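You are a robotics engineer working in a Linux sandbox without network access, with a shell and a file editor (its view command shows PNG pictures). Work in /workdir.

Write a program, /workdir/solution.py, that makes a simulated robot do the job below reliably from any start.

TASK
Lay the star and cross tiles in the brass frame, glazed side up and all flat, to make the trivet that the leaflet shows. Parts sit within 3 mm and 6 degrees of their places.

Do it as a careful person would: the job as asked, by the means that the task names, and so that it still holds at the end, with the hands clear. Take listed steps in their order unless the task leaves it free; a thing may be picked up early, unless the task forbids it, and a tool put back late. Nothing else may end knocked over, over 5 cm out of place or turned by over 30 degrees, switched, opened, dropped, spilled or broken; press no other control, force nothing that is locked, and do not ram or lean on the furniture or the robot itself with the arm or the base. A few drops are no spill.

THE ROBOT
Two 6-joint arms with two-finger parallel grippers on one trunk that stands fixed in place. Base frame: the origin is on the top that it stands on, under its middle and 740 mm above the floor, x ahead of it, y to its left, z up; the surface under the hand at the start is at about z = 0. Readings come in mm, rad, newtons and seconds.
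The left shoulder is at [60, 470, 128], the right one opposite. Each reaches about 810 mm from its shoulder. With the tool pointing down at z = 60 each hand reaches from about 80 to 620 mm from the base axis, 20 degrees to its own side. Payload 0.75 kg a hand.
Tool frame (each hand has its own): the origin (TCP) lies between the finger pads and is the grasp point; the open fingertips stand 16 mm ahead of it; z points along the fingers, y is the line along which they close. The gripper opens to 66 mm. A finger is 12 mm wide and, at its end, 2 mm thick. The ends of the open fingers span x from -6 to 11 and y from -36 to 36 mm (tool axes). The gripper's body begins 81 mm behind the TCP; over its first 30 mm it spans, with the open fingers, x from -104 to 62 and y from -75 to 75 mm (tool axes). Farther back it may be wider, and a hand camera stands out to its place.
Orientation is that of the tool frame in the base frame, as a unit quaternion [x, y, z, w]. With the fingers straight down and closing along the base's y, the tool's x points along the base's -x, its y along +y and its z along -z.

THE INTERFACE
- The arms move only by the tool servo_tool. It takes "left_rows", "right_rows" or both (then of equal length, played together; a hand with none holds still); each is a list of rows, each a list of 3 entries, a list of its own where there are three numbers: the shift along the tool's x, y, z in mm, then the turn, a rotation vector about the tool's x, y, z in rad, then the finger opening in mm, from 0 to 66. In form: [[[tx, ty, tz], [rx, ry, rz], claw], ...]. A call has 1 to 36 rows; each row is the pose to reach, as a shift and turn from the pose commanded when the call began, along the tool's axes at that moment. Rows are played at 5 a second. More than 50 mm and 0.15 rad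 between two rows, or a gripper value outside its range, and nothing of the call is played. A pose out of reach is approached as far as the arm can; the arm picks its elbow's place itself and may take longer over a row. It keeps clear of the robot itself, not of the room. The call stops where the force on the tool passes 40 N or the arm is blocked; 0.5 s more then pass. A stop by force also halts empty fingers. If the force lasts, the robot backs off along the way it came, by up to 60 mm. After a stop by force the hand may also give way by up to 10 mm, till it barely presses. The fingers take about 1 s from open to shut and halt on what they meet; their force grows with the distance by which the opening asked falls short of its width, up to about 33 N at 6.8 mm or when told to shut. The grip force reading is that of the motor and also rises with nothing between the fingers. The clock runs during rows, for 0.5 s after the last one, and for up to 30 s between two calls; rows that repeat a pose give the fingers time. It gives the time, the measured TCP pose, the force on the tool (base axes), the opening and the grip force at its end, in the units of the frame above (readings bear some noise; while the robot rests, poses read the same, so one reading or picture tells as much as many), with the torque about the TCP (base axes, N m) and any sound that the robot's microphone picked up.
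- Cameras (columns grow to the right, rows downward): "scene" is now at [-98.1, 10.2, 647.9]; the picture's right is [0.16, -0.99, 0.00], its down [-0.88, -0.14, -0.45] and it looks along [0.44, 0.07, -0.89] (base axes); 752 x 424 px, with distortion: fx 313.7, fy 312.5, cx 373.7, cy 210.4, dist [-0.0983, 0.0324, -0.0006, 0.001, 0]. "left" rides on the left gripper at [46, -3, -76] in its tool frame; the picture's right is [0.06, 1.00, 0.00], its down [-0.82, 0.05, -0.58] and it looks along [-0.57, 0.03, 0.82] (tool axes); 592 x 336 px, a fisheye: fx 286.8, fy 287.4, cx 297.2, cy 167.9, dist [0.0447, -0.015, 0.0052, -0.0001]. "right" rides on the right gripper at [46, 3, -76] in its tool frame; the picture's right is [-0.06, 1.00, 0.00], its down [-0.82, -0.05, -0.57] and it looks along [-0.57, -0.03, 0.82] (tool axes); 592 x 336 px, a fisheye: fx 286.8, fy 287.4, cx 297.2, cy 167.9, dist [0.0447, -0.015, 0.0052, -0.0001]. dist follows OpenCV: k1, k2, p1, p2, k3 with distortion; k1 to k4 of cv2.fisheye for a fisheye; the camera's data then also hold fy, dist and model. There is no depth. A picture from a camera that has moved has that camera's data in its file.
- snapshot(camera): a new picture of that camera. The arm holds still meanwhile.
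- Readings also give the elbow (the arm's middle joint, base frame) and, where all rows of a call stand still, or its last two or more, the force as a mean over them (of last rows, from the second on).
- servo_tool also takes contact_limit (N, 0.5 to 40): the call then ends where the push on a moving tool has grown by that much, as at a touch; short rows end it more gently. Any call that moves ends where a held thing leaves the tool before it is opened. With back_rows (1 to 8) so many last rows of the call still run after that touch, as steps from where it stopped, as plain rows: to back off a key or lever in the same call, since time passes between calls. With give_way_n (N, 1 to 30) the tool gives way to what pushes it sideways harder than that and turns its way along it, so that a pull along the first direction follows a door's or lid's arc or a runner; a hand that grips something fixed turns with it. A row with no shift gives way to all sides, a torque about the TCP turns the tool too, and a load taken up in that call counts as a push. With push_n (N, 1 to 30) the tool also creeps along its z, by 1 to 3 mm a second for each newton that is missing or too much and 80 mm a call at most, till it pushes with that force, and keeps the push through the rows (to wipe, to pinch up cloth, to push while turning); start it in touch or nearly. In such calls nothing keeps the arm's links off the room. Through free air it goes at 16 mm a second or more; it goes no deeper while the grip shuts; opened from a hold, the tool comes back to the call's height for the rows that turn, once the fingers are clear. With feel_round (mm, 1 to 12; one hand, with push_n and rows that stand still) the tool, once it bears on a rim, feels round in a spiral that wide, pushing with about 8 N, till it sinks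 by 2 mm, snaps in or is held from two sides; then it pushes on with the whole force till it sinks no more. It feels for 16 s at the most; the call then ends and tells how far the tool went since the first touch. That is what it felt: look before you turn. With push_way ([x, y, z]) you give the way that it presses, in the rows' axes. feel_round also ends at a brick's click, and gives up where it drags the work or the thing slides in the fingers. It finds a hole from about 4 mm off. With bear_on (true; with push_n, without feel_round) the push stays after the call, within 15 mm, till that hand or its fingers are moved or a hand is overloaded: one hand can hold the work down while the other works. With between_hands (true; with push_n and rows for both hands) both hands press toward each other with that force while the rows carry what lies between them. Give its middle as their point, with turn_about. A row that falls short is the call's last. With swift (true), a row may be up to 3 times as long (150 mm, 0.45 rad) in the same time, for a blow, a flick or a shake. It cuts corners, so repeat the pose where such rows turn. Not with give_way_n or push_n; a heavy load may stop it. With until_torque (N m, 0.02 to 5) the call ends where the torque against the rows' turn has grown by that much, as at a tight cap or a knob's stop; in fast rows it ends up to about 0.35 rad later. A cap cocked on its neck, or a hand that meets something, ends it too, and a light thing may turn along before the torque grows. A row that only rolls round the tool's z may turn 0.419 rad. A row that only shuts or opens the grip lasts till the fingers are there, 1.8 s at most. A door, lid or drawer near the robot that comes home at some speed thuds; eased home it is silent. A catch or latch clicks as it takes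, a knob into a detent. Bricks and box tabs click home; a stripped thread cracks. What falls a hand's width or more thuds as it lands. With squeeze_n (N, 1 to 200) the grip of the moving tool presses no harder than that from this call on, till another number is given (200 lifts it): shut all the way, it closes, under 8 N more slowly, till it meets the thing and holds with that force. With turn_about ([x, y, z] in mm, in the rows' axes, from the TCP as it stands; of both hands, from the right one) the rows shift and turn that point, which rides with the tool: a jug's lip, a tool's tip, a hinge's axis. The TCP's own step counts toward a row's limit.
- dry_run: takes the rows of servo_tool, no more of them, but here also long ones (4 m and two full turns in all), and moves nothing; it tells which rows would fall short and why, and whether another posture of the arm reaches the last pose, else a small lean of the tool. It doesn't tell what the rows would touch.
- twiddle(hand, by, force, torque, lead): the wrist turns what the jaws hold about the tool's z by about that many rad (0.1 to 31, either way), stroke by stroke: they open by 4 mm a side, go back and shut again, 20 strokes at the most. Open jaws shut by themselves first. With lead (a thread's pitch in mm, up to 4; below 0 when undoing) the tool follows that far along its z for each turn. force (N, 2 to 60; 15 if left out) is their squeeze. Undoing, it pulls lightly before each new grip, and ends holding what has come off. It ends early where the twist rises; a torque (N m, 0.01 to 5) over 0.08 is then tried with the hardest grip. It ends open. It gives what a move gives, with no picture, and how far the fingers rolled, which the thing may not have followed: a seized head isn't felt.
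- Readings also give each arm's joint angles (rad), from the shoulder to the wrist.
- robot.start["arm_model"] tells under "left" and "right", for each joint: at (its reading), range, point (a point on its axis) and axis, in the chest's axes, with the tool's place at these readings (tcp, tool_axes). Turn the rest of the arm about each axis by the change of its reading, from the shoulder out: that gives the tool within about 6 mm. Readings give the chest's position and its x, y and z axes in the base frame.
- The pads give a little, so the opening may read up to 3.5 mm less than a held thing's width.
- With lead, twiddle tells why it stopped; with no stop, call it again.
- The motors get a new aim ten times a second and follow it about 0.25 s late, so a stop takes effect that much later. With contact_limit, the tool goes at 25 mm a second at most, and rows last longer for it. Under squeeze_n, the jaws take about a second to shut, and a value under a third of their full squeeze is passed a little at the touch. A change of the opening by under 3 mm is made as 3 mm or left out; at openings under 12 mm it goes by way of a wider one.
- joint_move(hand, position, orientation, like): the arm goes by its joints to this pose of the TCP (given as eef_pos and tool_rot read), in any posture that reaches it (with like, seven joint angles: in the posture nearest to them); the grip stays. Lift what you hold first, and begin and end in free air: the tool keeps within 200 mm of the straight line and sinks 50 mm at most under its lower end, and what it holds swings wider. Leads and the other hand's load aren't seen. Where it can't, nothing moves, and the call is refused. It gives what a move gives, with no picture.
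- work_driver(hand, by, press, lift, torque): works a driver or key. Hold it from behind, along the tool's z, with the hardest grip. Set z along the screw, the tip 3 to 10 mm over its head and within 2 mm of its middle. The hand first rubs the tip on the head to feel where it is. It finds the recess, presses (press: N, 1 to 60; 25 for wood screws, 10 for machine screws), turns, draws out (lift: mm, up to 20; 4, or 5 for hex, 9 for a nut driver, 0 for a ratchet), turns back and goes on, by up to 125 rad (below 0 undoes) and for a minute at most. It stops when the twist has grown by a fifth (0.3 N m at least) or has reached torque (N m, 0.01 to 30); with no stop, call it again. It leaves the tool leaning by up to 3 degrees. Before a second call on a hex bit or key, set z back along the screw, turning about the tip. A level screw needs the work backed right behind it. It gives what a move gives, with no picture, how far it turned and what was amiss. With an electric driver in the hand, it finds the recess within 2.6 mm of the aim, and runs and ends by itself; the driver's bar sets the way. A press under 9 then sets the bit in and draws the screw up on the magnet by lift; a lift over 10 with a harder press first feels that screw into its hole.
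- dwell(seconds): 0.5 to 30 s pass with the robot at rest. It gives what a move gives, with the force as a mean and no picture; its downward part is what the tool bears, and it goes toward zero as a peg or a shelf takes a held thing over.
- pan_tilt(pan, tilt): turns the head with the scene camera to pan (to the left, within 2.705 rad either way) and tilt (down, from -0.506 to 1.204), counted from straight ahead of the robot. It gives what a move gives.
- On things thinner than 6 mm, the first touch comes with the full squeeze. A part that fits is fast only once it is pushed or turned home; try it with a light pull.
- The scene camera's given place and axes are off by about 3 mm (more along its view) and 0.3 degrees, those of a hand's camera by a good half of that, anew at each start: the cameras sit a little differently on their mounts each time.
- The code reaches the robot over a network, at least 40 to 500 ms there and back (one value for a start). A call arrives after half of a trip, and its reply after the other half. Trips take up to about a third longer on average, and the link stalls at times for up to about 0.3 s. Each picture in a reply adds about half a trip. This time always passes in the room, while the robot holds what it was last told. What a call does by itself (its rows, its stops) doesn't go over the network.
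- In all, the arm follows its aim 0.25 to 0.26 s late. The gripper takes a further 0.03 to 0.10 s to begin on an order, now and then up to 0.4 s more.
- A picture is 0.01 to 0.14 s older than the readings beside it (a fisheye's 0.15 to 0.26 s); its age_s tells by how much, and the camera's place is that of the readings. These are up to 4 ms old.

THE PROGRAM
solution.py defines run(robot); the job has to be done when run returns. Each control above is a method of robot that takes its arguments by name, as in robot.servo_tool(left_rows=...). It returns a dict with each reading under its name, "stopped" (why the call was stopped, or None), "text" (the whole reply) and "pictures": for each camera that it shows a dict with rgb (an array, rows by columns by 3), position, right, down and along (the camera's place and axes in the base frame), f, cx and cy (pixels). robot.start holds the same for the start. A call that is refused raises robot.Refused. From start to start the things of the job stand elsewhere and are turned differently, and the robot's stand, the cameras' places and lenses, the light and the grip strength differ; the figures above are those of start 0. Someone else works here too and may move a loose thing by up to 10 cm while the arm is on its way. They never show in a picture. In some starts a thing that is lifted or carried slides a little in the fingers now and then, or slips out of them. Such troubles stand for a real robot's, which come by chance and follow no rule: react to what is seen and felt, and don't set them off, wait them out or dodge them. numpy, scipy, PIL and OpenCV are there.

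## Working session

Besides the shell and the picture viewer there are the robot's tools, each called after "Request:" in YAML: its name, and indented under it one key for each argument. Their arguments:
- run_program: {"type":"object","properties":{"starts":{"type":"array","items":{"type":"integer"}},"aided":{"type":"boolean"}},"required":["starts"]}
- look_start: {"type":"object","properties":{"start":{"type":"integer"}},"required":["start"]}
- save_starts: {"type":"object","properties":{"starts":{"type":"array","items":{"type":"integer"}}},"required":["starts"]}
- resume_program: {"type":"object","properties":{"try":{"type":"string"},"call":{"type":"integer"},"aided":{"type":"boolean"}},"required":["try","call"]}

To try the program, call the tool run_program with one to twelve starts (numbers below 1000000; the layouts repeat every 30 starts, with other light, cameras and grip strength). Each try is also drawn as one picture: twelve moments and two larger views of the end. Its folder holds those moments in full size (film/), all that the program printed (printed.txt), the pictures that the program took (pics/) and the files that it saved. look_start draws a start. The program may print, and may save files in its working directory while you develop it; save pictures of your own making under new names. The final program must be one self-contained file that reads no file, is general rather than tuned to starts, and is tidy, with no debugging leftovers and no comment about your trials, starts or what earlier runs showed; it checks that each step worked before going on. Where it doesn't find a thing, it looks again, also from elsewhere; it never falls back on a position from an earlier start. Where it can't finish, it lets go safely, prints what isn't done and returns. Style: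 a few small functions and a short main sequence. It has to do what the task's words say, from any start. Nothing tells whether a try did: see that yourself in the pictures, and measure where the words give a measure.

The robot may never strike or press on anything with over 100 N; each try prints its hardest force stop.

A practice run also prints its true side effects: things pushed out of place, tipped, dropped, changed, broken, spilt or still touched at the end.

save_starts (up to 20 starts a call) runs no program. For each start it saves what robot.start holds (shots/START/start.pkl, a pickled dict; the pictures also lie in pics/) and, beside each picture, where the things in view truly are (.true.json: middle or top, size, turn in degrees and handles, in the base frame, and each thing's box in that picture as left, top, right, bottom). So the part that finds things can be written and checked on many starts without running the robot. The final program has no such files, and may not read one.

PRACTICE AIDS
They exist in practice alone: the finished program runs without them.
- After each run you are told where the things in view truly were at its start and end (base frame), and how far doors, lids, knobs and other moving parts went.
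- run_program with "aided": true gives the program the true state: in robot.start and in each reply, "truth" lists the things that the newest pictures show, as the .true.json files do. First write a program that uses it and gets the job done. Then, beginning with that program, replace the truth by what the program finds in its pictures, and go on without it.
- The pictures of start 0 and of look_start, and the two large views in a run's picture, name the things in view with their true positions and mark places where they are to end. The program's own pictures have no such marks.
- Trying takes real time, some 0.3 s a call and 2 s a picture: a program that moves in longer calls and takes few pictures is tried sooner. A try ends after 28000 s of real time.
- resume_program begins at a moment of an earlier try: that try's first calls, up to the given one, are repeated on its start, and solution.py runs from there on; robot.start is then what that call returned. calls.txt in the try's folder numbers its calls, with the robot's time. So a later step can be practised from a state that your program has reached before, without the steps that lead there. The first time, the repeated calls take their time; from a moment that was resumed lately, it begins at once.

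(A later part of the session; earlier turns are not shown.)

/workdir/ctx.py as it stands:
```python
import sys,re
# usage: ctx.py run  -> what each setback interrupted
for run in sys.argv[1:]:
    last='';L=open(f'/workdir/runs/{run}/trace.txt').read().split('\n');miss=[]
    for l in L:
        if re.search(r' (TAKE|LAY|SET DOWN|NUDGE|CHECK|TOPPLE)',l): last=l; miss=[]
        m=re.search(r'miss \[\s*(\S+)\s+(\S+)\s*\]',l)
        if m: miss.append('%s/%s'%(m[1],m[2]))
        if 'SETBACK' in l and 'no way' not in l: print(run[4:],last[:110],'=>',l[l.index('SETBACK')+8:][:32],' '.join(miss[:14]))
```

View /workdir/v/leaflets.png

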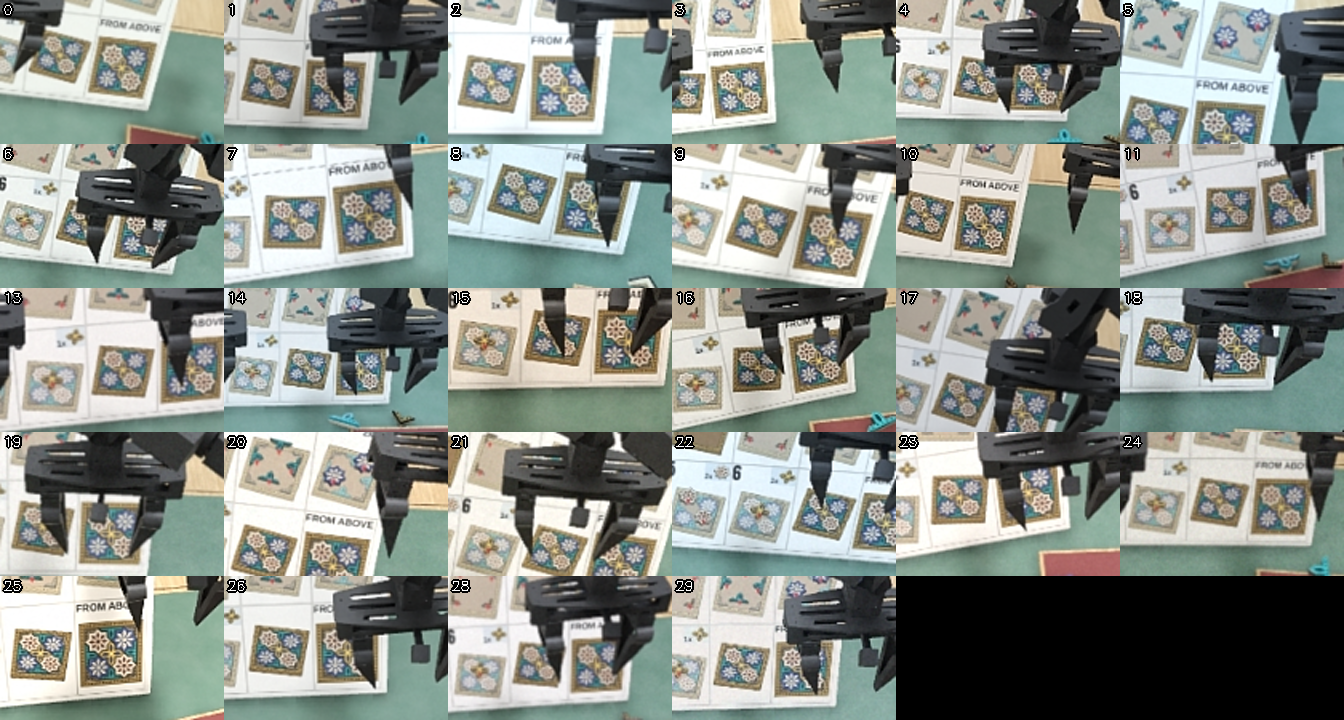

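Request:
run_program:
  starts: [9,10,14,16,17,18,20,21,24,25,28,38]
  aided: true

```text
start 9: the program ran to its end; ended at 1231 s after 531 calls; force stops 0; side effects: none; picture: runs/021_start9/film.png
truly, at the start (base frame, mm): brass trivet frame middle [257.0, -12.0, 10.0], turned 101.0 degrees; black corner tile middle [409.0, 399.0, 7.0], turned -6.0 degrees; teal edge tile middle [373.0, 284.0, 16.0], turned 162.0 degrees; blue star tile middle [180.0, 356.0, 16.0], turned -78.0 degrees; black corner tile middle [166.0, -158.0, 11.0], turned 92.0 degrees; teal edge tile middle [365.0, -242.0, 16.0], turned 68.0 degrees; white star tile middle [225.0, 253.0, 16.0], turned -84.0 degrees; black corner tile middle [265.0, 318.0, 16.0], turned -2.0 degrees; teal edge tile middle [304.0, 151.0, 16.0], turned -104.0 degrees; blue star tile middle [378.0, -430.0, 13.0], turned -108.0 degrees; black corner tile middle [341.0, -167.0, 16.0], turned 131.0 degrees; teal edge tile middle [263.0, -184.0, 16.0], turned -58.0 degrees; white star tile middle [179.0, -234.0, 15.0], turned 4.0 degrees; yellow cross tile middle [306.0, 400.0, 14.0], turned -172.0 degrees; brown felt board middle [277.0, 253.0, 5.0], turned -91.0 degrees; red felt board middle [294.0, -277.0, 5.0], turned -89.0 degrees
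truly, at the end (base frame, mm): brass trivet frame middle [257.0, -12.0, 10.0], turned 101.0 degrees; black corner tile middle [295.0, 47.0, 16.0], turned -168.0 degrees; teal edge tile middle [247.0, 37.0, 16.0], turned -169.0 degrees; blue star tile middle [218.0, 15.0, 16.0], turned -79.0 degrees; black corner tile middle [217.0, -71.0, 16.0], turned 11.0 degrees; teal edge tile middle [267.0, -60.0, 16.0], turned 12.0 degrees; white star tile middle [282.0, 28.0, 16.0], turned -79.0 degrees; black corner tile middle [198.0, 28.0, 16.0], turned -78.0 degrees; teal edge tile middle [305.0, -1.0, 16.0], turned 101.0 degrees; blue star tile middle [295.0, -37.0, 16.0], turned -33.0 degrees; black corner tile middle [316.0, -50.0, 16.0], turned 100.0 degrees; teal edge tile middle [207.0, -21.0, 16.0], turned -78.0 degrees; white star tile middle [230.0, -51.0, 16.0], turned 12.0 degrees; yellow cross tile middle [256.0, -10.0, 16.0], turned -169.0 degrees; red felt board middle [294.0, -277.0, 5.0], turned -89.0 degrees; brown felt board middle [277.0, 253.0, 5.0], turned -91.0 degrees
Taking a new look: the corner tile isn't where it was
The trivet is laid.

start 10: the program ran to its end; ended at 1511 s after 606 calls; force stops 0; side effects: none; picture: runs/021_start10/film.png
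truly, at the start (base frame, mm): brass trivet frame middle [250.0, -13.0, 10.0], turned -83.0 degrees; black corner tile middle [341.0, 291.0, 16.0], turned 94.0 degrees; teal edge tile middle [346.0, 396.0, 12.0], turned 1.0 degrees; blue star tile middle [242.0, 381.0, 16.0], turned -44.0 degrees; black corner tile middle [283.0, -194.0, 16.0], turned 137.0 degrees; teal edge tile middle [424.0, -364.0, 14.0], turned -2.0 degrees; white star tile middle [222.0, 262.0, 16.0], turned 85.0 degrees; black corner tile middle [390.0, 203.0, 16.0], turned 2.0 degrees; teal edge tile middle [403.0, 116.0, 16.0], turned -129.0 degrees; blue star tile middle [191.0, -276.0, 14.0], turned -58.0 degrees; black corner tile middle [420.0, -126.0, 7.0], turned 35.0 degrees; teal edge tile middle [213.0, -174.0, 16.0], turned -123.0 degrees; white star tile middle [351.0, -435.0, 16.0], turned -169.0 degrees; yellow cross tile middle [285.0, 141.0, 16.0], turned -42.0 degrees; red felt board middle [309.0, -297.0, 5.0], turned -93.0 degrees; brown felt board middle [295.0, 245.0, 5.0], turned -90.0 degrees
truly, at the end (base frame, mm): brass trivet frame middle [250.0, -13.0, 10.0], turned -83.0 degrees; black corner tile middle [194.0, 31.0, 16.0], turned -83.0 degrees; teal edge tile middle [243.0, 37.0, 16.0], turned -173.0 degrees; blue star tile middle [213.0, 17.0, 16.0], turned -83.0 degrees; black corner tile middle [208.0, -69.0, 16.0], turned 6.0 degrees; teal edge tile middle [300.0, -7.0, 16.0], turned 96.0 degrees; white star tile middle [279.0, 25.0, 16.0], turned 98.0 degrees; black corner tile middle [294.0, 43.0, 16.0], turned -173.0 degrees; teal edge tile middle [200.0, -18.0, 16.0], turned -83.0 degrees; blue star tile middle [288.0, -43.0, 16.0], turned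 -83.0 degrees; black corner tile middle [306.0, -57.0, 16.0], turned 96.0 degrees; teal edge tile middle [257.0, -62.0, 16.0], turned 7.0 degrees; white star tile middle [222.0, -50.0, 16.0], turned -84.0 degrees; yellow cross tile middle [250.0, -12.0, 16.0], turned 8.0 degrees; red felt board middle [309.0, -297.0, 5.0], turned -93.0 degrees; brown felt board middle [295.0, 245.0, 5.0], turned -90.0 degrees
Taking a new look: the frame isn't where it was
Taking a new look: the frame isn't where it was
Taking a new look: the frame isn't where it was
Taking a new look: the frame isn't where it was
Taking a new look: the frame isn't where it was
Taking a new look: the corner tile isn't where it was
The trivet is laid.

start 14: the program ran to its end; ended at 1243 s after 579 calls; force stops 0; side effects: none; picture: runs/021_start14/film.png
truly, at the start (base frame, mm): brass trivet frame middle [252.0, -15.0, 10.0], turned 110.0 degrees; black corner tile middle [309.0, 244.0, 16.0], turned -83.0 degrees; teal edge tile middle [415.0, 254.0, 14.0], turned 13.0 degrees; blue star tile middle [260.0, 345.0, 16.0], turned 109.0 degrees; black corner tile middle [267.0, -175.0, 16.0], turned -28.0 degrees; teal edge tile middle [338.0, -303.0, 16.0], turned -8.0 degrees; white star tile middle [243.0, 245.0, 16.0], turned -83.0 degrees; black corner tile middle [176.0, 137.0, 13.0], turned 2.0 degrees; teal edge tile middle [374.0, 157.0, 16.0], turned -147.0 degrees; blue star tile middle [240.0, -317.0, 16.0], turned 10.0 degrees; black corner tile middle [429.0, -251.0, 7.0], turned -73.0 degrees; teal edge tile middle [421.0, -144.0, 10.0], turned -124.0 degrees; white star tile middle [262.0, -420.0, 16.0], turned -59.0 degrees; yellow cross tile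 middle [243.0, 148.0, 16.0], turned -80.0 degrees; red felt board middle [295.0, -285.0, 5.0], turned -90.0 degrees; brown felt board middle [295.0, 245.0, 5.0], turned -90.0 degrees
truly, at the end (base frame, mm): brass trivet frame middle [252.0, -15.0, 10.0], turned 110.0 degrees; black corner tile middle [188.0, 14.0, 16.0], turned -69.0 degrees; teal edge tile middle [205.0, -33.0, 16.0], turned -70.0 degrees; blue star tile middle [209.0, 5.0, 16.0], turned 110.0 degrees; black corner tile middle [315.0, -46.0, 16.0], turned 110.0 degrees; teal edge tile middle [268.0, -63.0, 16.0], turned 19.0 degrees; white star tile middle [272.0, 27.0, 16.0], turned -71.0 degrees; black corner tile middle [282.0, 47.0, 16.0], turned -160.0 degrees; teal edge tile middle [234.0, 31.0, 16.0], turned -160.0 degrees; blue star tile middle [293.0, -35.0, 16.0], turned 20.0 degrees; black corner tile middle [221.0, -80.0, 16.0], turned 20.0 degrees; teal edge tile middle [299.0, 1.0, 16.0], turned 109.0 degrees; white star tile middle [232.0, -58.0, 16.0], turned 20.0 degrees; yellow cross tile middle [251.0, -15.0, 16.0], turned -70.0 degrees; red felt board middle [295.0, -285.0, 5.0], turned -90.0 degrees; brown felt board middle [295.0, 245.0, 5.0], turned -90.0 degrees
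The trivet is laid.

start 16: the program ran to its end; ended at 1192 s after 560 calls; force stops 0; side effects: none; picture: runs/021_start16/film.png
truly, at the start (base frame, mm): brass trivet frame middle [215.0, -20.0, 10.0], turned -90.0 degrees; black corner tile middle [287.0, 366.0, 16.0], turned 178.0 degrees; teal edge tile middle [361.0, 220.0, 16.0], turned -81.0 degrees; blue star tile middle [194.0, 379.0, 16.0], turned -92.0 degrees; black corner tile middle [233.0, -153.0, 16.0], turned 164.0 degrees; teal edge tile middle [360.0, -258.0, 16.0], turned -72.0 degrees; white star tile middle [193.0, 245.0, 16.0], turned -83.0 degrees; black corner tile middle [323.0, 294.0, 16.0], turned -48.0 degrees; teal edge tile middle [361.0, 128.0, 14.0], turned -166.0 degrees; blue star tile middle [192.0, -221.0, 16.0], turned -12.0 degrees; black corner tile middle [321.0, -441.0, 11.0], turned -95.0 degrees; teal edge tile middle [283.0, -162.0, 16.0], turned 86.0 degrees; white star tile middle [193.0, -382.0, 16.0], turned 52.0 degrees; yellow cross tile middle [182.0, 113.0, 16.0], turned -171.0 degrees; trivet leaflet middle [520.0, -28.0, 133.0], turned -87.0 degrees; brown felt board middle [245.0, 245.0, 5.0], turned -90.0 degrees
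truly, at the end (base frame, mm): brass trivet frame middle [215.0, -20.0, 10.0], turned -90.0 degrees; black corner tile middle [266.0, 31.0, 16.0], turned -180.0 degrees; teal edge tile middle [215.0, 29.0, 16.0], turned 180.0 degrees; blue star tile middle [183.0, 13.0, 16.0], turned -135.0 degrees; black corner tile middle [266.0, -70.0, 16.0], turned 90.0 degrees; teal edge tile middle [216.0, -70.0, 16.0], turned 0.0 degrees; white star tile middle [248.0, 12.0, 16.0], turned -90.0 degrees; black corner tile middle [165.0, 29.0, 16.0], turned -90.0 degrees; teal edge tile middle [265.0, -20.0, 16.0], turned 90.0 degrees; blue star tile middle [248.0, -53.0, 16.0], turned 0.0 degrees; black corner tile middle [166.0, -71.0, 16.0], turned 0.0 degrees; teal edge tile middle [165.0, -20.0, 16.0], turned -90.0 degrees; white star tile middle [183.0, -54.0, 16.0], turned 90.0 degrees; yellow cross tile middle [216.0, -21.0, 16.0], turned -180.0 degrees; red felt board middle [269.0, -283.0, 5.0], turned -93.0 degrees; brown felt board middle [245.0, 245.0, 5.0], turned -90.0 degrees
The trivet is laid.

start 17: the program ran to its end; ended at 1247 s after 469 calls; force stops 0; side effects: none; picture: runs/021_start17/film.png
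truly, at the start (base frame, mm): brass trivet frame middle [347.0, -30.0, 10.0], turned -179.0 degrees; black corner tile middle [389.0, 234.0, 16.0], turned -6.0 degrees; teal edge tile middle [350.0, 285.0, 16.0], turned 0.0 degrees; blue star tile middle [258.0, 401.0, 13.0], turned 119.0 degrees; black corner tile middle [360.0, -151.0, 16.0], turned -159.0 degrees; teal edge tile middle [414.0, -271.0, 11.0], turned -44.0 degrees; white star tile middle [243.0, 245.0, 16.0], turned -83.0 degrees; black corner tile middle [247.0, 314.0, 16.0], turned 103.0 degrees; teal edge tile middle [424.0, 150.0, 7.0], turned 92.0 degrees; blue star tile middle [169.0, -251.0, 13.0], turned -72.0 degrees; black corner tile middle [258.0, -201.0, 16.0], turned -131.0 degrees; teal edge tile middle [363.0, -431.0, 11.0], turned -151.0 degrees; white star tile middle [312.0, -313.0, 16.0], turned -27.0 degrees; yellow cross tile middle [175.0, 87.0, 7.0], turned 17.0 degrees; brown felt board middle [295.0, 245.0, 5.0], turned -90.0 degrees; red felt board middle [294.0, -279.0, 5.0], turned -87.0 degrees
truly, at the end (base frame, mm): brass trivet frame middle [347.0, -30.0, 10.0], turned -179.0 degrees; black corner tile middle [397.0, 22.0, 16.0], turned -179.0 degrees; teal edge tile middle [346.0, 21.0, 16.0], turned -179.0 degrees; blue star tile middle [314.0, 3.0, 16.0], turned 45.0 degrees; black corner tile middle [299.0, -80.0, 16.0], turned 1.0 degrees; teal edge tile middle [349.0, -80.0, 16.0], turned 2.0 degrees; white star tile middle [380.0, 4.0, 16.0], turned -178.0 degrees; black corner tile middle [297.0, 20.0, 16.0], turned -88.0 degrees; teal edge tile middle [297.0, -30.0, 16.0], turned -89.0 degrees; blue star tile middle [381.0, -61.0, 16.0], turned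 -89.0 degrees; black corner tile middle [398.0, -79.0, 16.0], turned 91.0 degrees; teal edge tile middle [397.0, -29.0, 16.0], turned 91.0 degrees; white star tile middle [316.0, -64.0, 16.0], turned 2.0 degrees; yellow cross tile middle [348.0, -29.0, 16.0], turned 1.0 degrees; red felt board middle [294.0, -279.0, 5.0], turned -87.0 degrees; brown felt board middle [295.0, 245.0, 5.0], turned -90.0 degrees
The trivet is laid.

start 18: the program ran to its end; ended at 1486 s after 604 calls; force stops 0; side effects: none; picture: runs/021_start18/film.png
truly, at the start (base frame, mm): brass trivet frame middle [207.0, -37.0, 10.0], turned 4.0 degrees; black corner tile middle [334.0, 396.0, 16.0], turned -39.0 degrees; teal edge tile middle [427.0, 271.0, 16.0], turned 102.0 degrees; blue star tile middle [249.0, 368.0, 16.0], turned -92.0 degrees; black corner tile middle [302.0, -186.0, 16.0], turned -109.0 degrees; teal edge tile middle [339.0, -298.0, 16.0], turned 97.0 degrees; white star tile middle [245.0, 271.0, 16.0], turned -85.0 degrees; black corner tile middle [340.0, 105.0, 16.0], turned 2.0 degrees; teal edge tile middle [389.0, 169.0, 16.0], turned 91.0 degrees; blue star tile middle [255.0, -338.0, 16.0], turned -135.0 degrees; black corner tile middle [407.0, -316.0, 16.0], turned -32.0 degrees; teal edge tile middle [311.0, -445.0, 10.0], turned 107.0 degrees; white star tile middle [196.0, -185.0, 16.0], turned -63.0 degrees; yellow cross tile middle [222.0, 164.0, 16.0], turned -124.0 degrees; brown felt board middle [297.0, 269.0, 5.0], turned -92.0 degrees; red felt board middle [295.0, -285.0, 5.0], turned -90.0 degrees
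truly, at the end (base frame, mm): brass trivet frame middle [207.0, -37.0, 10.0], turned 4.0 degrees; black corner tile middle [153.0, 8.0, 16.0], turned -84.0 degrees; teal edge tile middle [157.0, -40.0, 16.0], turned -87.0 degrees; blue star tile middle [172.0, -6.0, 16.0], turned -176.0 degrees; black corner tile middle [261.0, -84.0, 16.0], turned 94.0 degrees; teal edge tile middle [257.0, -34.0, 16.0], turned 94.0 degrees; white star tile middle [238.0, -1.0, 16.0], turned -86.0 degrees; black corner tile middle [253.0, 16.0, 16.0], turned -176.0 degrees; teal edge tile middle [204.0, 13.0, 16.0], turned -176.0 degrees; blue star tile middle [243.0, -67.0, 16.0], turned -86.0 degrees; black corner tile middle [161.0, -91.0, 16.0], turned 6.0 degrees; teal edge tile middle [212.0, -87.0, 16.0], turned 5.0 degrees; white star tile middle [177.0, -72.0, 16.0], turned -40.0 degrees; yellow cross tile middle [207.0, -37.0, 16.0], turned -85.0 degrees; red felt board middle [295.0, -285.0, 5.0], turned -90.0 degrees; brown felt board middle [297.0, 269.0, 5.0], turned -92.0 degrees
Taking a new look: the cross tile isn't where it was
The trivet is laid.

start 20: the program ran to its end; ended at 1957 s after 507 calls; force stops 0; side effects: none; picture: runs/021_start20/film.png
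truly, at the start (base frame, mm): brass trivet frame middle [336.0, -37.0, 10.0], turned 179.0 degrees; black corner tile middle [354.0, 357.0, 16.0], turned 145.0 degrees; teal edge tile middle [164.0, 94.0, 7.0], turned 87.0 degrees; blue star tile middle [198.0, 387.0, 13.0], turned 54.0 degrees; black corner tile middle [357.0, -438.0, 0.0], turned -165.0 degrees; teal edge tile middle [272.0, -263.0, 16.0], turned -33.0 degrees; white star tile middle [279.0, 218.0, 16.0], turned 148.0 degrees; black corner tile middle [157.0, 265.0, 7.0], turned 99.0 degrees; teal edge tile middle [373.0, 229.0, 16.0], turned 83.0 degrees; blue star tile middle [374.0, -315.0, 16.0], turned 98.0 degrees; black corner tile middle [256.0, -186.0, 16.0], turned -54.0 degrees; teal edge tile middle [193.0, -251.0, 16.0], turned 113.0 degrees; white star tile middle [276.0, -436.0, 13.0], turned -73.0 degrees; yellow cross tile middle [258.0, 111.0, 16.0], turned -132.0 degrees; brown felt board middle [288.0, 234.0, 5.0], turned -87.0 degrees; trivet leaflet middle [562.0, 11.0, 133.0], turned -97.0 degrees
truly, at the end (base frame, mm): brass trivet frame middle [336.0, -37.0, 10.0], turned 179.0 degrees; black corner tile middle [354.0, 357.0, 16.0], turned 145.0 degrees; teal edge tile middle [164.0, 94.0, 7.0], turned 87.0 degrees; blue star tile middle [198.0, 387.0, 13.0], turned 54.0 degrees; black corner tile middle [357.0, -438.0, 0.0], turned -165.0 degrees; teal edge tile middle [272.0, -263.0, 16.0], turned -33.0 degrees; white star tile middle [279.0, 218.0, 16.0], turned 148.0 degrees; black corner tile middle [157.0, 265.0, 7.0], turned 99.0 degrees; teal edge tile middle [373.0, 229.0, 16.0], turned 83.0 degrees; blue star tile middle [374.0, -315.0, 16.0], turned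 98.0 degrees; black corner tile middle [256.0, -186.0, 16.0], turned -54.0 degrees; teal edge tile middle [193.0, -251.0, 16.0], turned 113.0 degrees; white star tile middle [276.0, -436.0, 13.0], turned -73.0 degrees; yellow cross tile middle [258.0, 111.0, 16.0], turned -132.0 degrees; red felt board middle [301.0, -281.0, 5.0], turned -88.0 degrees; brown felt board middle [288.0, 234.0, 5.0], turned -87.0 degrees
Not done: one corner tile isn't laid; one corner tile isn't laid; one corner tile isn't laid; one corner tile isn't laid; one edge tile isn't laid; one edge tile isn't laid; one edge tile isn't laid; one edge tile isn't laid; one blue star tile isn't laid; one blue star tile isn't laid; one white star tile isn't laid; one white star tile isn't laid; one cross tile isn't laid

start 21: the program ran to its end; ended at 1241 s after 528 calls; force stops 0; side effects: none; picture: runs/021_start21/film.png
truly, at the start (base frame, mm): brass trivet frame middle [341.0, -31.0, 10.0], turned 102.0 degrees; black corner tile middle [386.0, 391.0, 16.0], turned -137.0 degrees; teal edge tile middle [371.0, 296.0, 16.0], turned 92.0 degrees; blue star tile middle [268.0, 378.0, 16.0], turned -162.0 degrees; black corner tile middle [310.0, -232.0, 16.0], turned -172.0 degrees; teal edge tile middle [394.0, -239.0, 16.0], turned 145.0 degrees; white star tile middle [229.0, 281.0, 16.0], turned -102.0 degrees; black corner tile middle [314.0, 128.0, 16.0], turned -50.0 degrees; teal edge tile middle [413.0, 172.0, 14.0], turned -9.0 degrees; blue star tile middle [253.0, -364.0, 16.0], turned -135.0 degrees; black corner tile middle [341.0, -454.0, 16.0], turned -67.0 degrees; teal edge tile middle [409.0, -345.0, 16.0], turned -55.0 degrees; white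 star tile middle [232.0, -186.0, 16.0], turned -113.0 degrees; yellow cross tile middle [234.0, 178.0, 16.0], turned 3.0 degrees; brown felt board middle [298.0, 265.0, 5.0], turned -91.0 degrees; trivet leaflet middle [569.0, -81.0, 133.0], turned -91.0 degrees
truly, at the end (base frame, mm): brass trivet frame middle [341.0, -31.0, 10.0], turned 102.0 degrees; black corner tile middle [282.0, 7.0, 16.0], turned -78.0 degrees; teal edge tile middle [291.0, -41.0, 16.0], turned -77.0 degrees; blue star tile middle [302.0, -5.0, 16.0], turned 147.0 degrees; black corner tile middle [302.0, -89.0, 16.0], turned 12.0 degrees; teal edge tile middle [390.0, -20.0, 16.0], turned 102.0 degrees; white star tile middle [367.0, 10.0, 16.0], turned -167.0 degrees; black corner tile middle [379.0, 30.0, 16.0], turned -167.0 degrees; teal edge tile middle [331.0, 18.0, 16.0], turned -167.0 degrees; blue star tile middle [380.0, -55.0, 16.0], turned -78.0 degrees; black corner tile middle [401.0, -69.0, 16.0], turned 102.0 degrees; teal edge tile middle [352.0, -80.0, 16.0], turned 12.0 degrees; white star tile middle [315.0, -69.0, 16.0], turned -123.0 degrees; yellow cross tile middle [341.0, -30.0, 16.0], turned 12.0 degrees; red felt board middle [295.0, -285.0, 5.0], turned -90.0 degrees; brown felt board middle [298.0, 265.0, 5.0], turned -91.0 degrees
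The trivet is laid.

start 24: the program ran to its end; ended at 1071 s after 461 calls; force stops 0; side effects: none; picture: runs/021_start24/film.png
truly, at the start (base frame, mm): brass trivet frame middle [244.0, -12.0, 10.0], turned -174.0 degrees; black corner tile middle [317.0, 278.0, 16.0], turned -94.0 degrees; teal edge tile middle [397.0, 249.0, 16.0], turned -90.0 degrees; blue star tile middle [199.0, 330.0, 16.0], turned 130.0 degrees; black corner tile middle [304.0, -148.0, 11.0], turned -39.0 degrees; teal edge tile middle [418.0, -253.0, 16.0], turned -2.0 degrees; white star tile middle [231.0, 236.0, 16.0], turned -80.0 degrees; black corner tile middle [378.0, 335.0, 16.0], turned 145.0 degrees; teal edge tile middle [385.0, 98.0, 14.0], turned 113.0 degrees; blue star tile middle [275.0, -242.0, 16.0], turned 71.0 degrees; black corner tile middle [317.0, -325.0, 16.0], turned -142.0 degrees; teal edge tile middle [397.0, -403.0, 16.0], turned 71.0 degrees; white star tile middle [270.0, -412.0, 16.0], turned 133.0 degrees; yellow cross tile middle [219.0, 127.0, 16.0], turned -178.0 degrees; brown felt board middle [283.0, 239.0, 5.0], turned -87.0 degrees; red felt board middle [311.0, -291.0, 5.0], turned -93.0 degrees
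truly, at the end (base frame, mm): brass trivet frame middle [244.0, -12.0, 10.0], turned -174.0 degrees; black corner tile middle [190.0, 32.0, 16.0], turned -84.0 degrees; teal edge tile middle [238.0, 38.0, 16.0], turned -173.0 degrees; blue star tile middle [208.0, 16.0, 16.0], turned 96.0 degrees; black corner tile middle [200.0, -67.0, 16.0], turned 8.0 degrees; teal edge tile middle [195.0, -18.0, 16.0], turned -84.0 degrees; white star tile middle [274.0, 25.0, 16.0], turned -84.0 degrees; black corner tile middle [289.0, 43.0, 16.0], turned -173.0 degrees; teal edge tile middle [294.0, -7.0, 16.0], turned 97.0 degrees; blue star tile middle [281.0, -42.0, 16.0], turned 96.0 degrees; black corner tile middle [299.0, -56.0, 16.0], turned 96.0 degrees; teal edge tile middle [250.0, -62.0, 16.0], turned 6.0 degrees; white star tile middle [216.0, -49.0, 16.0], turned -173.0 degrees; yellow cross tile middle [244.0, -13.0, 16.0], turned -173.0 degrees; red felt board middle [311.0, -291.0, 5.0], turned -93.0 degrees; brown felt board middle [283.0, 239.0, 5.0], turned -87.0 degrees
The trivet is laid.

start 25: the program ran to its end; ended at 1294 s after 509 calls; force stops 0; side effects: none; picture: runs/021_start25/film.png
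truly, at the start (base frame, mm): brass trivet frame middle [197.0, -70.0, 10.0], turned -95.0 degrees; black corner tile middle [266.0, 174.0, 16.0], turned -174.0 degrees; teal edge tile middle [302.0, 295.0, 16.0], turned 83.0 degrees; blue star tile middle [124.0, 290.0, 14.0], turned -75.0 degrees; black corner tile middle [214.0, -273.0, 16.0], turned 155.0 degrees; teal edge tile middle [332.0, -400.0, 16.0], turned -180.0 degrees; white star tile middle [193.0, 195.0, 16.0], turned -83.0 degrees; black corner tile middle [344.0, 150.0, 16.0], turned -154.0 degrees; teal edge tile middle [346.0, 73.0, 16.0], turned 79.0 degrees; blue star tile middle [193.0, -357.0, 16.0], turned 56.0 degrees; black corner tile middle [125.0, -258.0, 0.0], turned 97.0 degrees; teal edge tile middle [313.0, -483.0, 16.0], turned 14.0 degrees; white star tile middle [302.0, -233.0, 16.0], turned 71.0 degrees; yellow cross tile middle [217.0, 70.0, 16.0], turned 169.0 degrees; trivet leaflet middle [523.0, -23.0, 133.0], turned -92.0 degrees; red felt board middle [268.0, -354.0, 5.0], turned -82.0 degrees
truly, at the end (base frame, mm): brass trivet frame middle [197.0, -70.0, 10.0], turned -95.0 degrees; black corner tile middle [151.0, -15.0, 16.0], turned -95.0 degrees; teal edge tile middle [200.0, -20.0, 16.0], turned 175.0 degrees; blue star tile middle [166.0, -33.0, 16.0], turned -50.0 degrees; black corner tile middle [142.0, -116.0, 16.0], turned -5.0 degrees; teal edge tile middle [245.0, -74.0, 16.0], turned 85.0 degrees; white star tile middle [230.0, -41.0, 16.0], turned -95.0 degrees; black corner tile middle [251.0, -24.0, 16.0], turned 175.0 degrees; teal edge tile middle [147.0, -65.0, 16.0], turned -95.0 degrees; blue star tile middle [225.0, -106.0, 16.0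], turned 85.0 degrees; black corner tile middle [242.0, -124.0, 16.0], turned 85.0 degrees; teal edge tile middle [192.0, -119.0, 16.0], turned -5.0 degrees; white star tile middle [160.0, -101.0, 16.0], turned 85.0 degrees; yellow cross tile middle [196.0, -70.0, 16.0], turned 175.0 degrees; red felt board middle [268.0, -354.0, 5.0], turned -82.0 degrees; brass weight of 500 g middle [150.0, 700.0, 39.0], turned 90.0 degrees
Taking a new look: the corner tile isn't where it was
The trivet is laid.

start 28: the program ran to its end; ended at 1482 s after 616 calls; force stops 0; side effects: none; picture: runs/021_start28/film.png
truly, at the start (base frame, mm): brass trivet frame middle [289.0, -72.0, 10.0], turned -88.0 degrees; black corner tile middle [283.0, 172.0, 16.0], turned -97.0 degrees; teal edge tile middle [329.0, 275.0, 16.0], turned -30.0 degrees; blue star tile middle [195.0, 327.0, 16.0], turned -136.0 degrees; black corner tile middle [418.0, -295.0, 12.0], turned -98.0 degrees; teal edge tile middle [185.0, -236.0, 16.0], turned 12.0 degrees; white star tile middle [214.0, 201.0, 16.0], turned -100.0 degrees; black corner tile middle [347.0, 148.0, 16.0], turned 120.0 degrees; teal edge tile middle [390.0, 59.0, 16.0], turned -154.0 degrees; blue star tile middle [270.0, -206.0, 16.0], turned 2.0 degrees; black corner tile middle [426.0, -438.0, 7.0], turned -96.0 degrees; teal edge tile middle [333.0, -485.0, 14.0], turned 76.0 degrees; white star tile middle [239.0, -343.0, 16.0], turned 116.0 degrees; yellow cross tile middle [205.0, 76.0, 16.0], turned -143.0 degrees; brown felt board middle [284.0, 196.0, 5.0], turned -92.0 degrees; red felt board middle [295.0, -335.0, 5.0], turned -90.0 degrees
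truly, at the end (base frame, mm): brass trivet frame middle [289.0, -72.0, 10.0], turned -89.0 degrees; black corner tile middle [338.0, -21.0, 16.0], turned -179.0 degrees; teal edge tile middle [288.0, -22.0, 16.0], turned -179.0 degrees; blue star tile middle [254.0, -40.0, 16.0], turned -133.0 degrees; black corner tile middle [340.0, -121.0, 16.0], turned 92.0 degrees; teal edge tile middle [290.0, -122.0, 16.0], turned 1.0 degrees; white star tile middle [320.0, -39.0, 16.0], turned -89.0 degrees; black corner tile middle [237.0, -23.0, 16.0], turned -89.0 degrees; teal edge tile middle [239.0, -73.0, 16.0], turned -89.0 degrees; blue star tile middle [323.0, -105.0, 16.0], turned 1.0 degrees; black corner tile middle [240.0, -124.0, 16.0], turned 2.0 degrees; teal edge tile middle [338.0, -72.0, 16.0], turned 91.0 degrees; white star tile middle [257.0, -106.0, 16.0], turned 136.0 degrees; yellow cross tile middle [289.0, -73.0, 16.0], turned -88.0 degrees; red felt board middle [295.0, -335.0, 5.0], turned -90.0 degrees; brass weight of 500 g middle [200.0, 700.0, 39.0], turned 90.0 degrees
Taking a new look: the frame isn't where it was
The trivet is laid.

start 38: the program ran to its end; ended at 1443 s after 669 calls; force stops 0; side effects: none; picture: runs/021_start38/film.png
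truly, at the start (base frame, mm): brass trivet frame middle [203.0, 1.0, 10.0], turned -1.0 degrees; black corner tile middle [250.0, 260.0, 16.0], turned 135.0 degrees; teal edge tile middle [339.0, 280.0, 16.0], turned 0.0 degrees; blue star tile middle [198.0, 389.0, 14.0], turned 179.0 degrees; black corner tile middle [422.0, -235.0, 0.0], turned -110.0 degrees; teal edge tile middle [306.0, -151.0, 16.0], turned 135.0 degrees; white star tile middle [172.0, 244.0, 16.0], turned 19.0 degrees; black corner tile middle [347.0, 372.0, 16.0], turned 30.0 degrees; teal edge tile middle [364.0, 123.0, 16.0], turned -43.0 degrees; blue star tile middle [208.0, -213.0, 16.0], turned 27.0 degrees; black corner tile middle [352.0, -224.0, 16.0], turned -123.0 degrees; teal edge tile middle [322.0, -396.0, 16.0], turned -52.0 degrees; white star tile middle [219.0, -368.0, 16.0], turned -20.0 degrees; yellow cross tile middle [266.0, 176.0, 16.0], turned 172.0 degrees; brown felt board middle [284.0, 240.0, 5.0], turned -90.0 degrees; red felt board middle [288.0, -264.0, 5.0], turned -95.0 degrees
truly, at the end (base frame, mm): brass trivet frame middle [204.0, 1.0, 10.0], turned -1.0 degrees; black corner tile middle [154.0, 52.0, 16.0], turned -91.0 degrees; teal edge tile middle [205.0, 51.0, 16.0], turned 179.0 degrees; blue star tile middle [171.0, 34.0, 16.0], turned 134.0 degrees; black corner tile middle [154.0, -49.0, 16.0], turned -2.0 degrees; teal edge tile middle [254.0, 1.0, 16.0], turned 89.0 degrees; white star tile middle [237.0, 34.0, 16.0], turned 44.0 degrees; black corner tile middle [254.0, 49.0, 16.0], turned 179.0 degrees; teal edge tile middle [153.0, 2.0, 16.0], turned -91.0 degrees; blue star tile middle [237.0, -32.0, 16.0], turned -1.0 degrees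; black corner tile middle [254.0, -51.0, 16.0], turned 89.0 degrees; teal edge tile middle [203.0, -48.0, 16.0], turned -1.0 degrees; white star tile middle [170.0, -32.0, 16.0], turned -46.0 degrees; yellow cross tile middle [204.0, 1.0, 16.0], turned 180.0 degrees; red felt board middle [288.0, -264.0, 5.0], turned -95.0 degrees; brown felt board middle [284.0, 240.0, 5.0], turned -90.0 degrees
Taking a new look: the right arm didn't get there: stopped in row 8 (right hand): the held thing left the tool; the commanded pose is now the measured one
Taking a new look: the white star tile isn't where it was
The trivet is laid.
```

```bash
cd /workdir; grep -E "recog|SURVEY|SETBACK" runs/021_start20/trace.txt | head -50 | cut -c1-170; grep -c recog runs/021_start20/trace.txt
```

```text
  23 c10 p1 SURVEY frame [332. -36.   9.] h-1.0 t0.0 leaflet [467.2  24.7   0. ] h-6.3 t0.0 loose 0 3.1s
  32 c12 p2   recog 1 [ 374. -318.   13.] ('blue star', array([ 378.8, -323. ,   14.6]), 5) share 0.82 0.1s
  38 c14 p3   recog 1 [ 280. -438.   13.] ('white star', array([ 278.3, -448.7,   12.8]), 8) share 0.84 0.2s
  50 c17 p4   recog 1 [280. 216.  13.] ('white star', array([280.6, 223.7,  15.4]), 1) share 0.76 0.1s
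  57 c19 p5   recog 1 [196. 384.  13.] ('blue star', array([197.5, 391.8,  12.3]), 10) share 0.74 0.1s
  64 c21 p6   recog 1 [376. 222.  13.] ('edge', array([374.5, 233.7,  14.1]), 2) share 0.73 0.1s
  70 c23 p7   recog 1 [252. 116.  13.] ('cross', array([261.3, 117.9,  15.1]), 2) share 0.68 0.1s
  77 c25 p8   recog 1 [358. 352.  13.] ('corner', array([354.5, 360.8,  13.4]), 6) share 0.65 0.1s
  89 c28 p9   recog 1 [ 274. -270.   13.] ('edge', array([ 281.9, -270. ,   12.7]), 6) share 0.85 0.1s
 102 c31 p10   recog 1 [166.  90.  13.] ('edge', array([168.8,  99.8,   5.3]), 1) share 0.58 0.1s
 111 c33 p11   recog 2 [166.  90.  13.] ('edge', array([170.4,  99.9,   6.8]), 1) share 0.61 0.6s
 126 c36 p12   recog 1 [ 200. -252.   13.] ('edge', array([ 205.4, -255.8,   12.8]), 4) share 0.83 0.1s
 139 c39 p13   recog 1 [160. 250.  13.] ('corner', array([162.2, 271.3,   4.2]), 7) share 0.57 0.1s
 148 c41 p14   recog 2 [160. 250.  13.] ('corner', array([163.2, 271.5,   8.9]), 2) share 0.58 0.4s
 163 c44 p15   recog 3 [160. 250.  13.] ('corner', array([158.5, 270.6,   6.4]), 2) share 0.56 0.9s
 181 c48 p16   recog 1 [ 348. -426.   13.] ('corner', array([ 359.4, -449.3,    2.2]), 85) share 0.69 0.1s
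 189 c50 p17   recog 2 [ 348. -426.   13.] ('corner', array([ 353.4, -451.3,   -1.1]), 86) share 0.64 0.4s
 198 c52 p18   recog 1 [ 244. -182.   13.] ('corner', array([ 267. , -189.3,   12.8]), 5) share 0.57 0.1s
 206 c54 p19   recog 2 [ 244. -182.   13.] ('corner', array([ 262.6, -194.7,    9.4]), 5) share 0.66 0.4s
 219 c58 p20 SURVEY frame [332. -36.   9.] h-1.0 t0.0 leaflet [466.9  24.5   0. ] h-6.3 t0.0 loose 12 2.8s
 227 c60 p21   recog 1 [ 350. -426.   13.] ('corner', array([ 359.3, -449.5,    2.1]), 85) share 0.66 0.1s
 236 c62 p22   recog 2 [ 350. -426.   13.] ('corner', array([ 352.8, -450.9,   -2.3]), 86) share 0.66 0.4s
 247 c65 p23 SURVEY frame [332. -36.   9.] h-1.0 t0.0 leaflet [467.2  24.8   0. ] h-6.3 t0.0 loose 12 2.7s
 254 c67 p24   recog 1 [ 348. -426.   13.] ('corner', array([ 359.1, -449.3,    3. ]), 85) share 0.66 0.1s
 263 c69 p25   recog 2 [ 348. -426.   13.] ('corner', array([ 353.2, -451.1,   -1. ]), 85) share 0.64 0.4s
 273 c72 p26 SURVEY frame [332. -36.   9.] h-1.0 t0.0 leaflet [467.1  25.    0. ] h-6.4 t0.0 loose 12 2.9s
 281 c74 p27   recog 1 [ 350. -426.   13.] ('corner', array([ 359.7, -449.6,    2. ]), 85) share 0.65 0.1s
 290 c76 p28   recog 2 [ 350. -426.   13.] ('corner', array([ 353.1, -451.4,   -1.2]), 85) share 0.65 0.3s
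 300 c79 p29 SURVEY frame [332. -36.   9.] h-1.0 t0.0 leaflet [467.   24.6   0. ] h-6.3 t0.0 loose 12 2.7s
 308 c81 p30   recog 1 [ 350. -426.   13.] ('corner', array([ 359.3, -449.3,    2. ]), 85) share 0.67 0.1s
 317 c83 p31   recog 2 [ 350. -426.   13.] ('corner', array([ 353.3, -451.2,   -1.5]), 86) share 0.64 0.3s
 327 c86 p32 SURVEY frame [332. -36.   9.] h-1.0 t0.0 leaflet [467.   24.8   0. ] h-6.3 t0.0 loose 12 3.1s
 336 c88 p33   recog 1 [ 350. -426.   13.] ('corner', array([ 359.3, -449.3,    1.7]), 85) share 0.66 0.1s
 345 c90 p34   recog 2 [ 350. -426.   13.] ('corner', array([ 352.9, -451.2,   -1.3]), 86) share 0.66 0.4s
 355 c93 p35 SURVEY frame [332. -36.   9.] h-1.0 t0.0 leaflet [466.9  24.5   0. ] h-6.3 t0.0 loose 12 3.1s
 364 c95 p36   recog 1 [ 348. -426.   13.] ('corner', array([ 359.4, -449.1,    2.4]), 85) share 0.65 0.1s
 372 c97 p37   recog 2 [ 348. -426.   13.] ('corner', array([ 353.2, -451.3,   -0.9]), 86) share 0.63 0.5s
 382 c100 p38 SURVEY frame [332. -36.   9.] h-1.0 t0.0 leaflet [467.   24.6   0. ] h-6.3 t0.0 loose 12 2.9s
 391 c102 p39   recog 1 [ 350. -426.   13.] ('corner', array([ 359.1, -449.3,    2.3]), 85) share 0.67 0.1s
 399 c104 p40   recog 2 [ 350. -426.   13.] ('corner', array([ 353.1, -451.7,   -1. ]), 85) share 0.66 0.4s
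 409 c107 p41 SURVEY frame [332. -36.   9.] h-1.0 t0.0 leaflet [467.   25.1   0. ] h-6.4 t0.0 loose 12 2.9s
 418 c109 p42   recog 1 [ 350. -426.   13.] ('corner', array([ 358.9, -449.4,    2.1]), 85) share 0.65 0.1s
 427 c111 p43   recog 2 [ 350. -426.   13.] ('corner', array([ 353. , -451.5,   -1.1]), 86) share 0.66 0.4s
 437 c114 p44 SURVEY frame [332. -36.   9.] h-1.0 t0.0 leaflet [467.2  25.3   0. ] h-6.5 t0.0 loose 12 3.2s
 446 c116 p45   recog 1 [ 348. -426.   13.] ('corner', array([ 359.2, -449.1,    2.2]), 85) share 0.63 0.1s
 454 c118 p46   recog 2 [ 348. -426.   13.] ('corner', array([ 353.1, -451.5,   -0.7]), 86) share 0.65 0.4s
 465 c121 p47 SURVEY frame [332. -36.   9.] h-1.0 t0.0 leaflet [467.   24.8   0. ] h-6.3 t0.0 loose 12 2.7s
 473 c123 p48   recog 1 [ 348. -426.   13.] ('corner', array([ 359.1, -449.6,    2.6]), 85) share 0.65 0.1s
 481 c125 p49   recog 2 [ 348. -426.   13.] ('corner', array([ 352.5, -451. ,   -2.3]), 86) share 0.66 0.3s
 491 c128 p50 SURVEY frame [332. -36.   9.] h-1.0 t0.0 leaflet [467.   25.1   0. ] h-6.4 t0.0 loose 12 2.9s
146
```

```bash
cd /workdir && export OMP_NUM_THREADS=1 OPENBLAS_NUM_THREADS=1; python3 ctx.py 021_start9 021_start10 021_start18 021_start25 021_start28 021_start38 2>&1 | cut -c1-200 | head -70; python3 lays.py 021 | tail -30 | cut -c1-200
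```

```text
start9  397 c170 p67 TAKE right corner [ 171.  -154.1    6.3] tilt 23 lean 8 w 8.7 open 22.7 cost 1.2 => the corner tile isn't where it w 
start10  => the frame isn't where it was 
start10  => the frame isn't where it was 
start10  => the frame isn't where it was 
start10  => the frame isn't where it was 
start10  => the frame isn't where it was 
start10  574 c218 p77 TAKE right corner [ 422.7 -120.1    5.3] tilt 3 lean 8 w 8.7 open 22.7 cost 1.3 => the corner tile isn't where it w 
start18 1287 c532 p204 TAKE left cross [223.4 161.4  16. ] tilt 0 lean 0 w 39 open 53 cost 0.1 => the cross tile isn't where it wa 
start25  266 c87 p29 TAKE left corner [271.1 181.6  12.6] tilt 4 lean 0 w 8.7 open 22.7 cost 0.1 => the corner tile isn't where it w 
start28  508 c184 p70 LAY 1 held off [0.  0.1 0.7] [2.2 0.9 0.4] => the frame isn't where it was 
start38  967 c473 p188 LAY 8 held off [0.7 0.2 1.2] [-0.1  0.  -0.3] => the right arm didn't get there:  
start38 1194 c575 p227 TAKE right white star [ 226.3 -363.2   15.8] tilt 4 lean 0 w 54 open 66.0 cost 1.3 => the white star tile isn't where  
start17 1064 LAY 10 miss [ 0.4 -0.6] rel 7.5 own [-0.1  0.1  0.2 -0.  -0.   0.3] {6: array([ 1.7, -0.3, -0.2])}
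start18 394 LAY 0 miss [1.2 0.8] rel 3.0 own [ 2.4 -0.  -0.   0.   0.  -0.2] 
start18 1061 LAY 9 miss [ 0.4 -0.7] rel 6.5 own [ 0.9  0.8  0.6 -0.  -0.1 -0.3] {3: array([-0.3, -1.6,  0.1])}
start18 1128 LAY 11 miss [0.2 0.7] rel 6.5 own [ 1.  -0.2  0.4 -0.  -0.   0.6] {0: array([-1.4,  0.1,  0. ])}
start18 1207 LAY 10 miss [ 0.4 -0.2] rel 8.0 own [ 1.1  1.4  0.3 -0.   0.  -0.5] {2: array([-2.5, -1. ,  0. ]), 5: array([-1.2, -0.8,  0. ])}
start18 1414 LAY 12 miss [1.  0.1] rel 8.0 own [ 1.  -0.2  0.1  0.   0.   0.2] {9: array([-0.7, -1.2,  0.1])}
start21 911 LAY 8 miss [1.2 0.2] rel 6.5 own [ 0.7  1.4  0.3  0.  -0.   0.4] {1: array([-0.1, -1.5,  0. ])}
start21 1173 LAY 12 miss [ 0.8 -1. ] rel 8.5 own [0.2 1.  0.1 0.  0.  0. ] {2: array([-1.3, -1.1,  0. ])}
start24 784 LAY 9 miss [0.6 0. ] rel 7.5 own [ 1.  -0.6  0.7 -0.  -0.1  0.2] {7: array([ 1.1, -0.8,  0. ])}
start24 848 LAY 10 miss [0.4 0.2] rel 5.5 own [ 1.   1.2  0.   0.   0.  -0. ] {5: array([-1.8, -0.3,  0.1])}
start25 1212 LAY 12 miss [ 0.6 -0.9] rel 8.5 own [-0.7  0.7  0.   0.  -0.   0.5] {0: array([-1., -1.,  0.])}
start28 508 LAY 1 miss None rel None own None 
start28 1020 LAY 9 miss [0.7 0.5] rel 4.0 own [-0.4  0.2  0.7 -0.  -0.   0.1] {6: array([-4.1,  1. ,  0. ])}
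start28 1067   NUDGE 6 [-4.4  1.2  0.   0.  -0.1 -2.8] -> [ 2.5 -0.2  0.1 -0.   0.   1.1] 
start28 1149   NUDGE 6 [ 2.5 -0.2  0.1 -0.   0.   1.1] -> [-1.1 -0.7  0.  -0.   0.   0.2] 
start28 1254 LAY 11 miss [1.  0.2] rel 6.0 own [ 0.2 -0.6 -0.  -0.1  0.1 -0.8] {7: array([-1.7, -0.6,  0.1])}
start38 464 LAY 0 miss [ 0.6 -0.3] rel 3.5 own [ 2.1  1.3 -0.3 -0.  -0.  -0.9] 
start38 496   NUDGE 0 [ 2.1  1.3 -0.3 -0.  -0.  -0.9] -> [ 0.8  0.  -0.  -0.  -0.  -1.3] 
start38 572 LAY 1 miss [1. 1.] rel 6.0 own [ 0.8  2.7  0.1 -0.3  0.3 -5. ] 
start38 609   NUDGE 1 [ 0.8  2.7  0.1 -0.3  0.3 -5. ] -> [ 0.6 -1.  -0.2  0.2 -0.3 -0. ] 
start38 967 LAY 8 miss None rel None own None 
start38 1122 LAY 9 miss [1.3 0.2] rel 7.5 own [ 0.4  0.1  0.8 -0.  -0.   0.7] {6: array([-1.3, -1.3,  0. ])}
start9 928 LAY 9 miss [0.2 0.8] rel 6.0 own [ 0.3 -0.6  0.7 -0.1 -0.1 -0.2] {7: array([ 0.1,  1.4, -0.1])}
start9 1073 LAY 11 miss [0.3 0.3] rel 7.5 own [ 0.5  2.   0.4 -0.  -0.  -0. ] {7: array([-1.8, -1.4,  0.1])}
start9 1160 LAY 12 miss [ 0.8 -0.6] rel 7.5 own [ 0.2  1.7 -0.2  0.   0.  -0.3] {11: array([-0.9, -1.5, -0.3]), 3: array([-2.4,  0.7, -0.1])}
0 44 mean [ 0.5  0.3 -0.  -0.   0.   0.2] sd [1.  0.8 0.1 0.1 0.1 1.4] misses 3.5 rel [2. 4. 6.]
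4 44 mean [ 0.1 -0.  -0.   0.   0.  -0.1] sd [0.7 0.6 0.1 0.  0.  0.4] misses 3.0 rel [0.5 0.5 4.5]
8 22 mean [ 0.3  0.1  0.5 -0.  -0.   0. ] sd [0.8 0.9 0.2 0.  0.  0.5] misses 2.9 rel [4. 7. 8.]
10 22 mean [ 0.2  0.1  0.3 -0.   0.   0.1] sd [0.8 0.9 0.2 0.  0.  0.4] misses 3.1 rel [5.5 6.8 8. ]
12 11 mean [0.3 0.3 0.  0.  0.  0.1] sd [0.7 0.7 0.1 0.  0.  0.4] misses 2.7 rel [6.5 8.  9. ]
```

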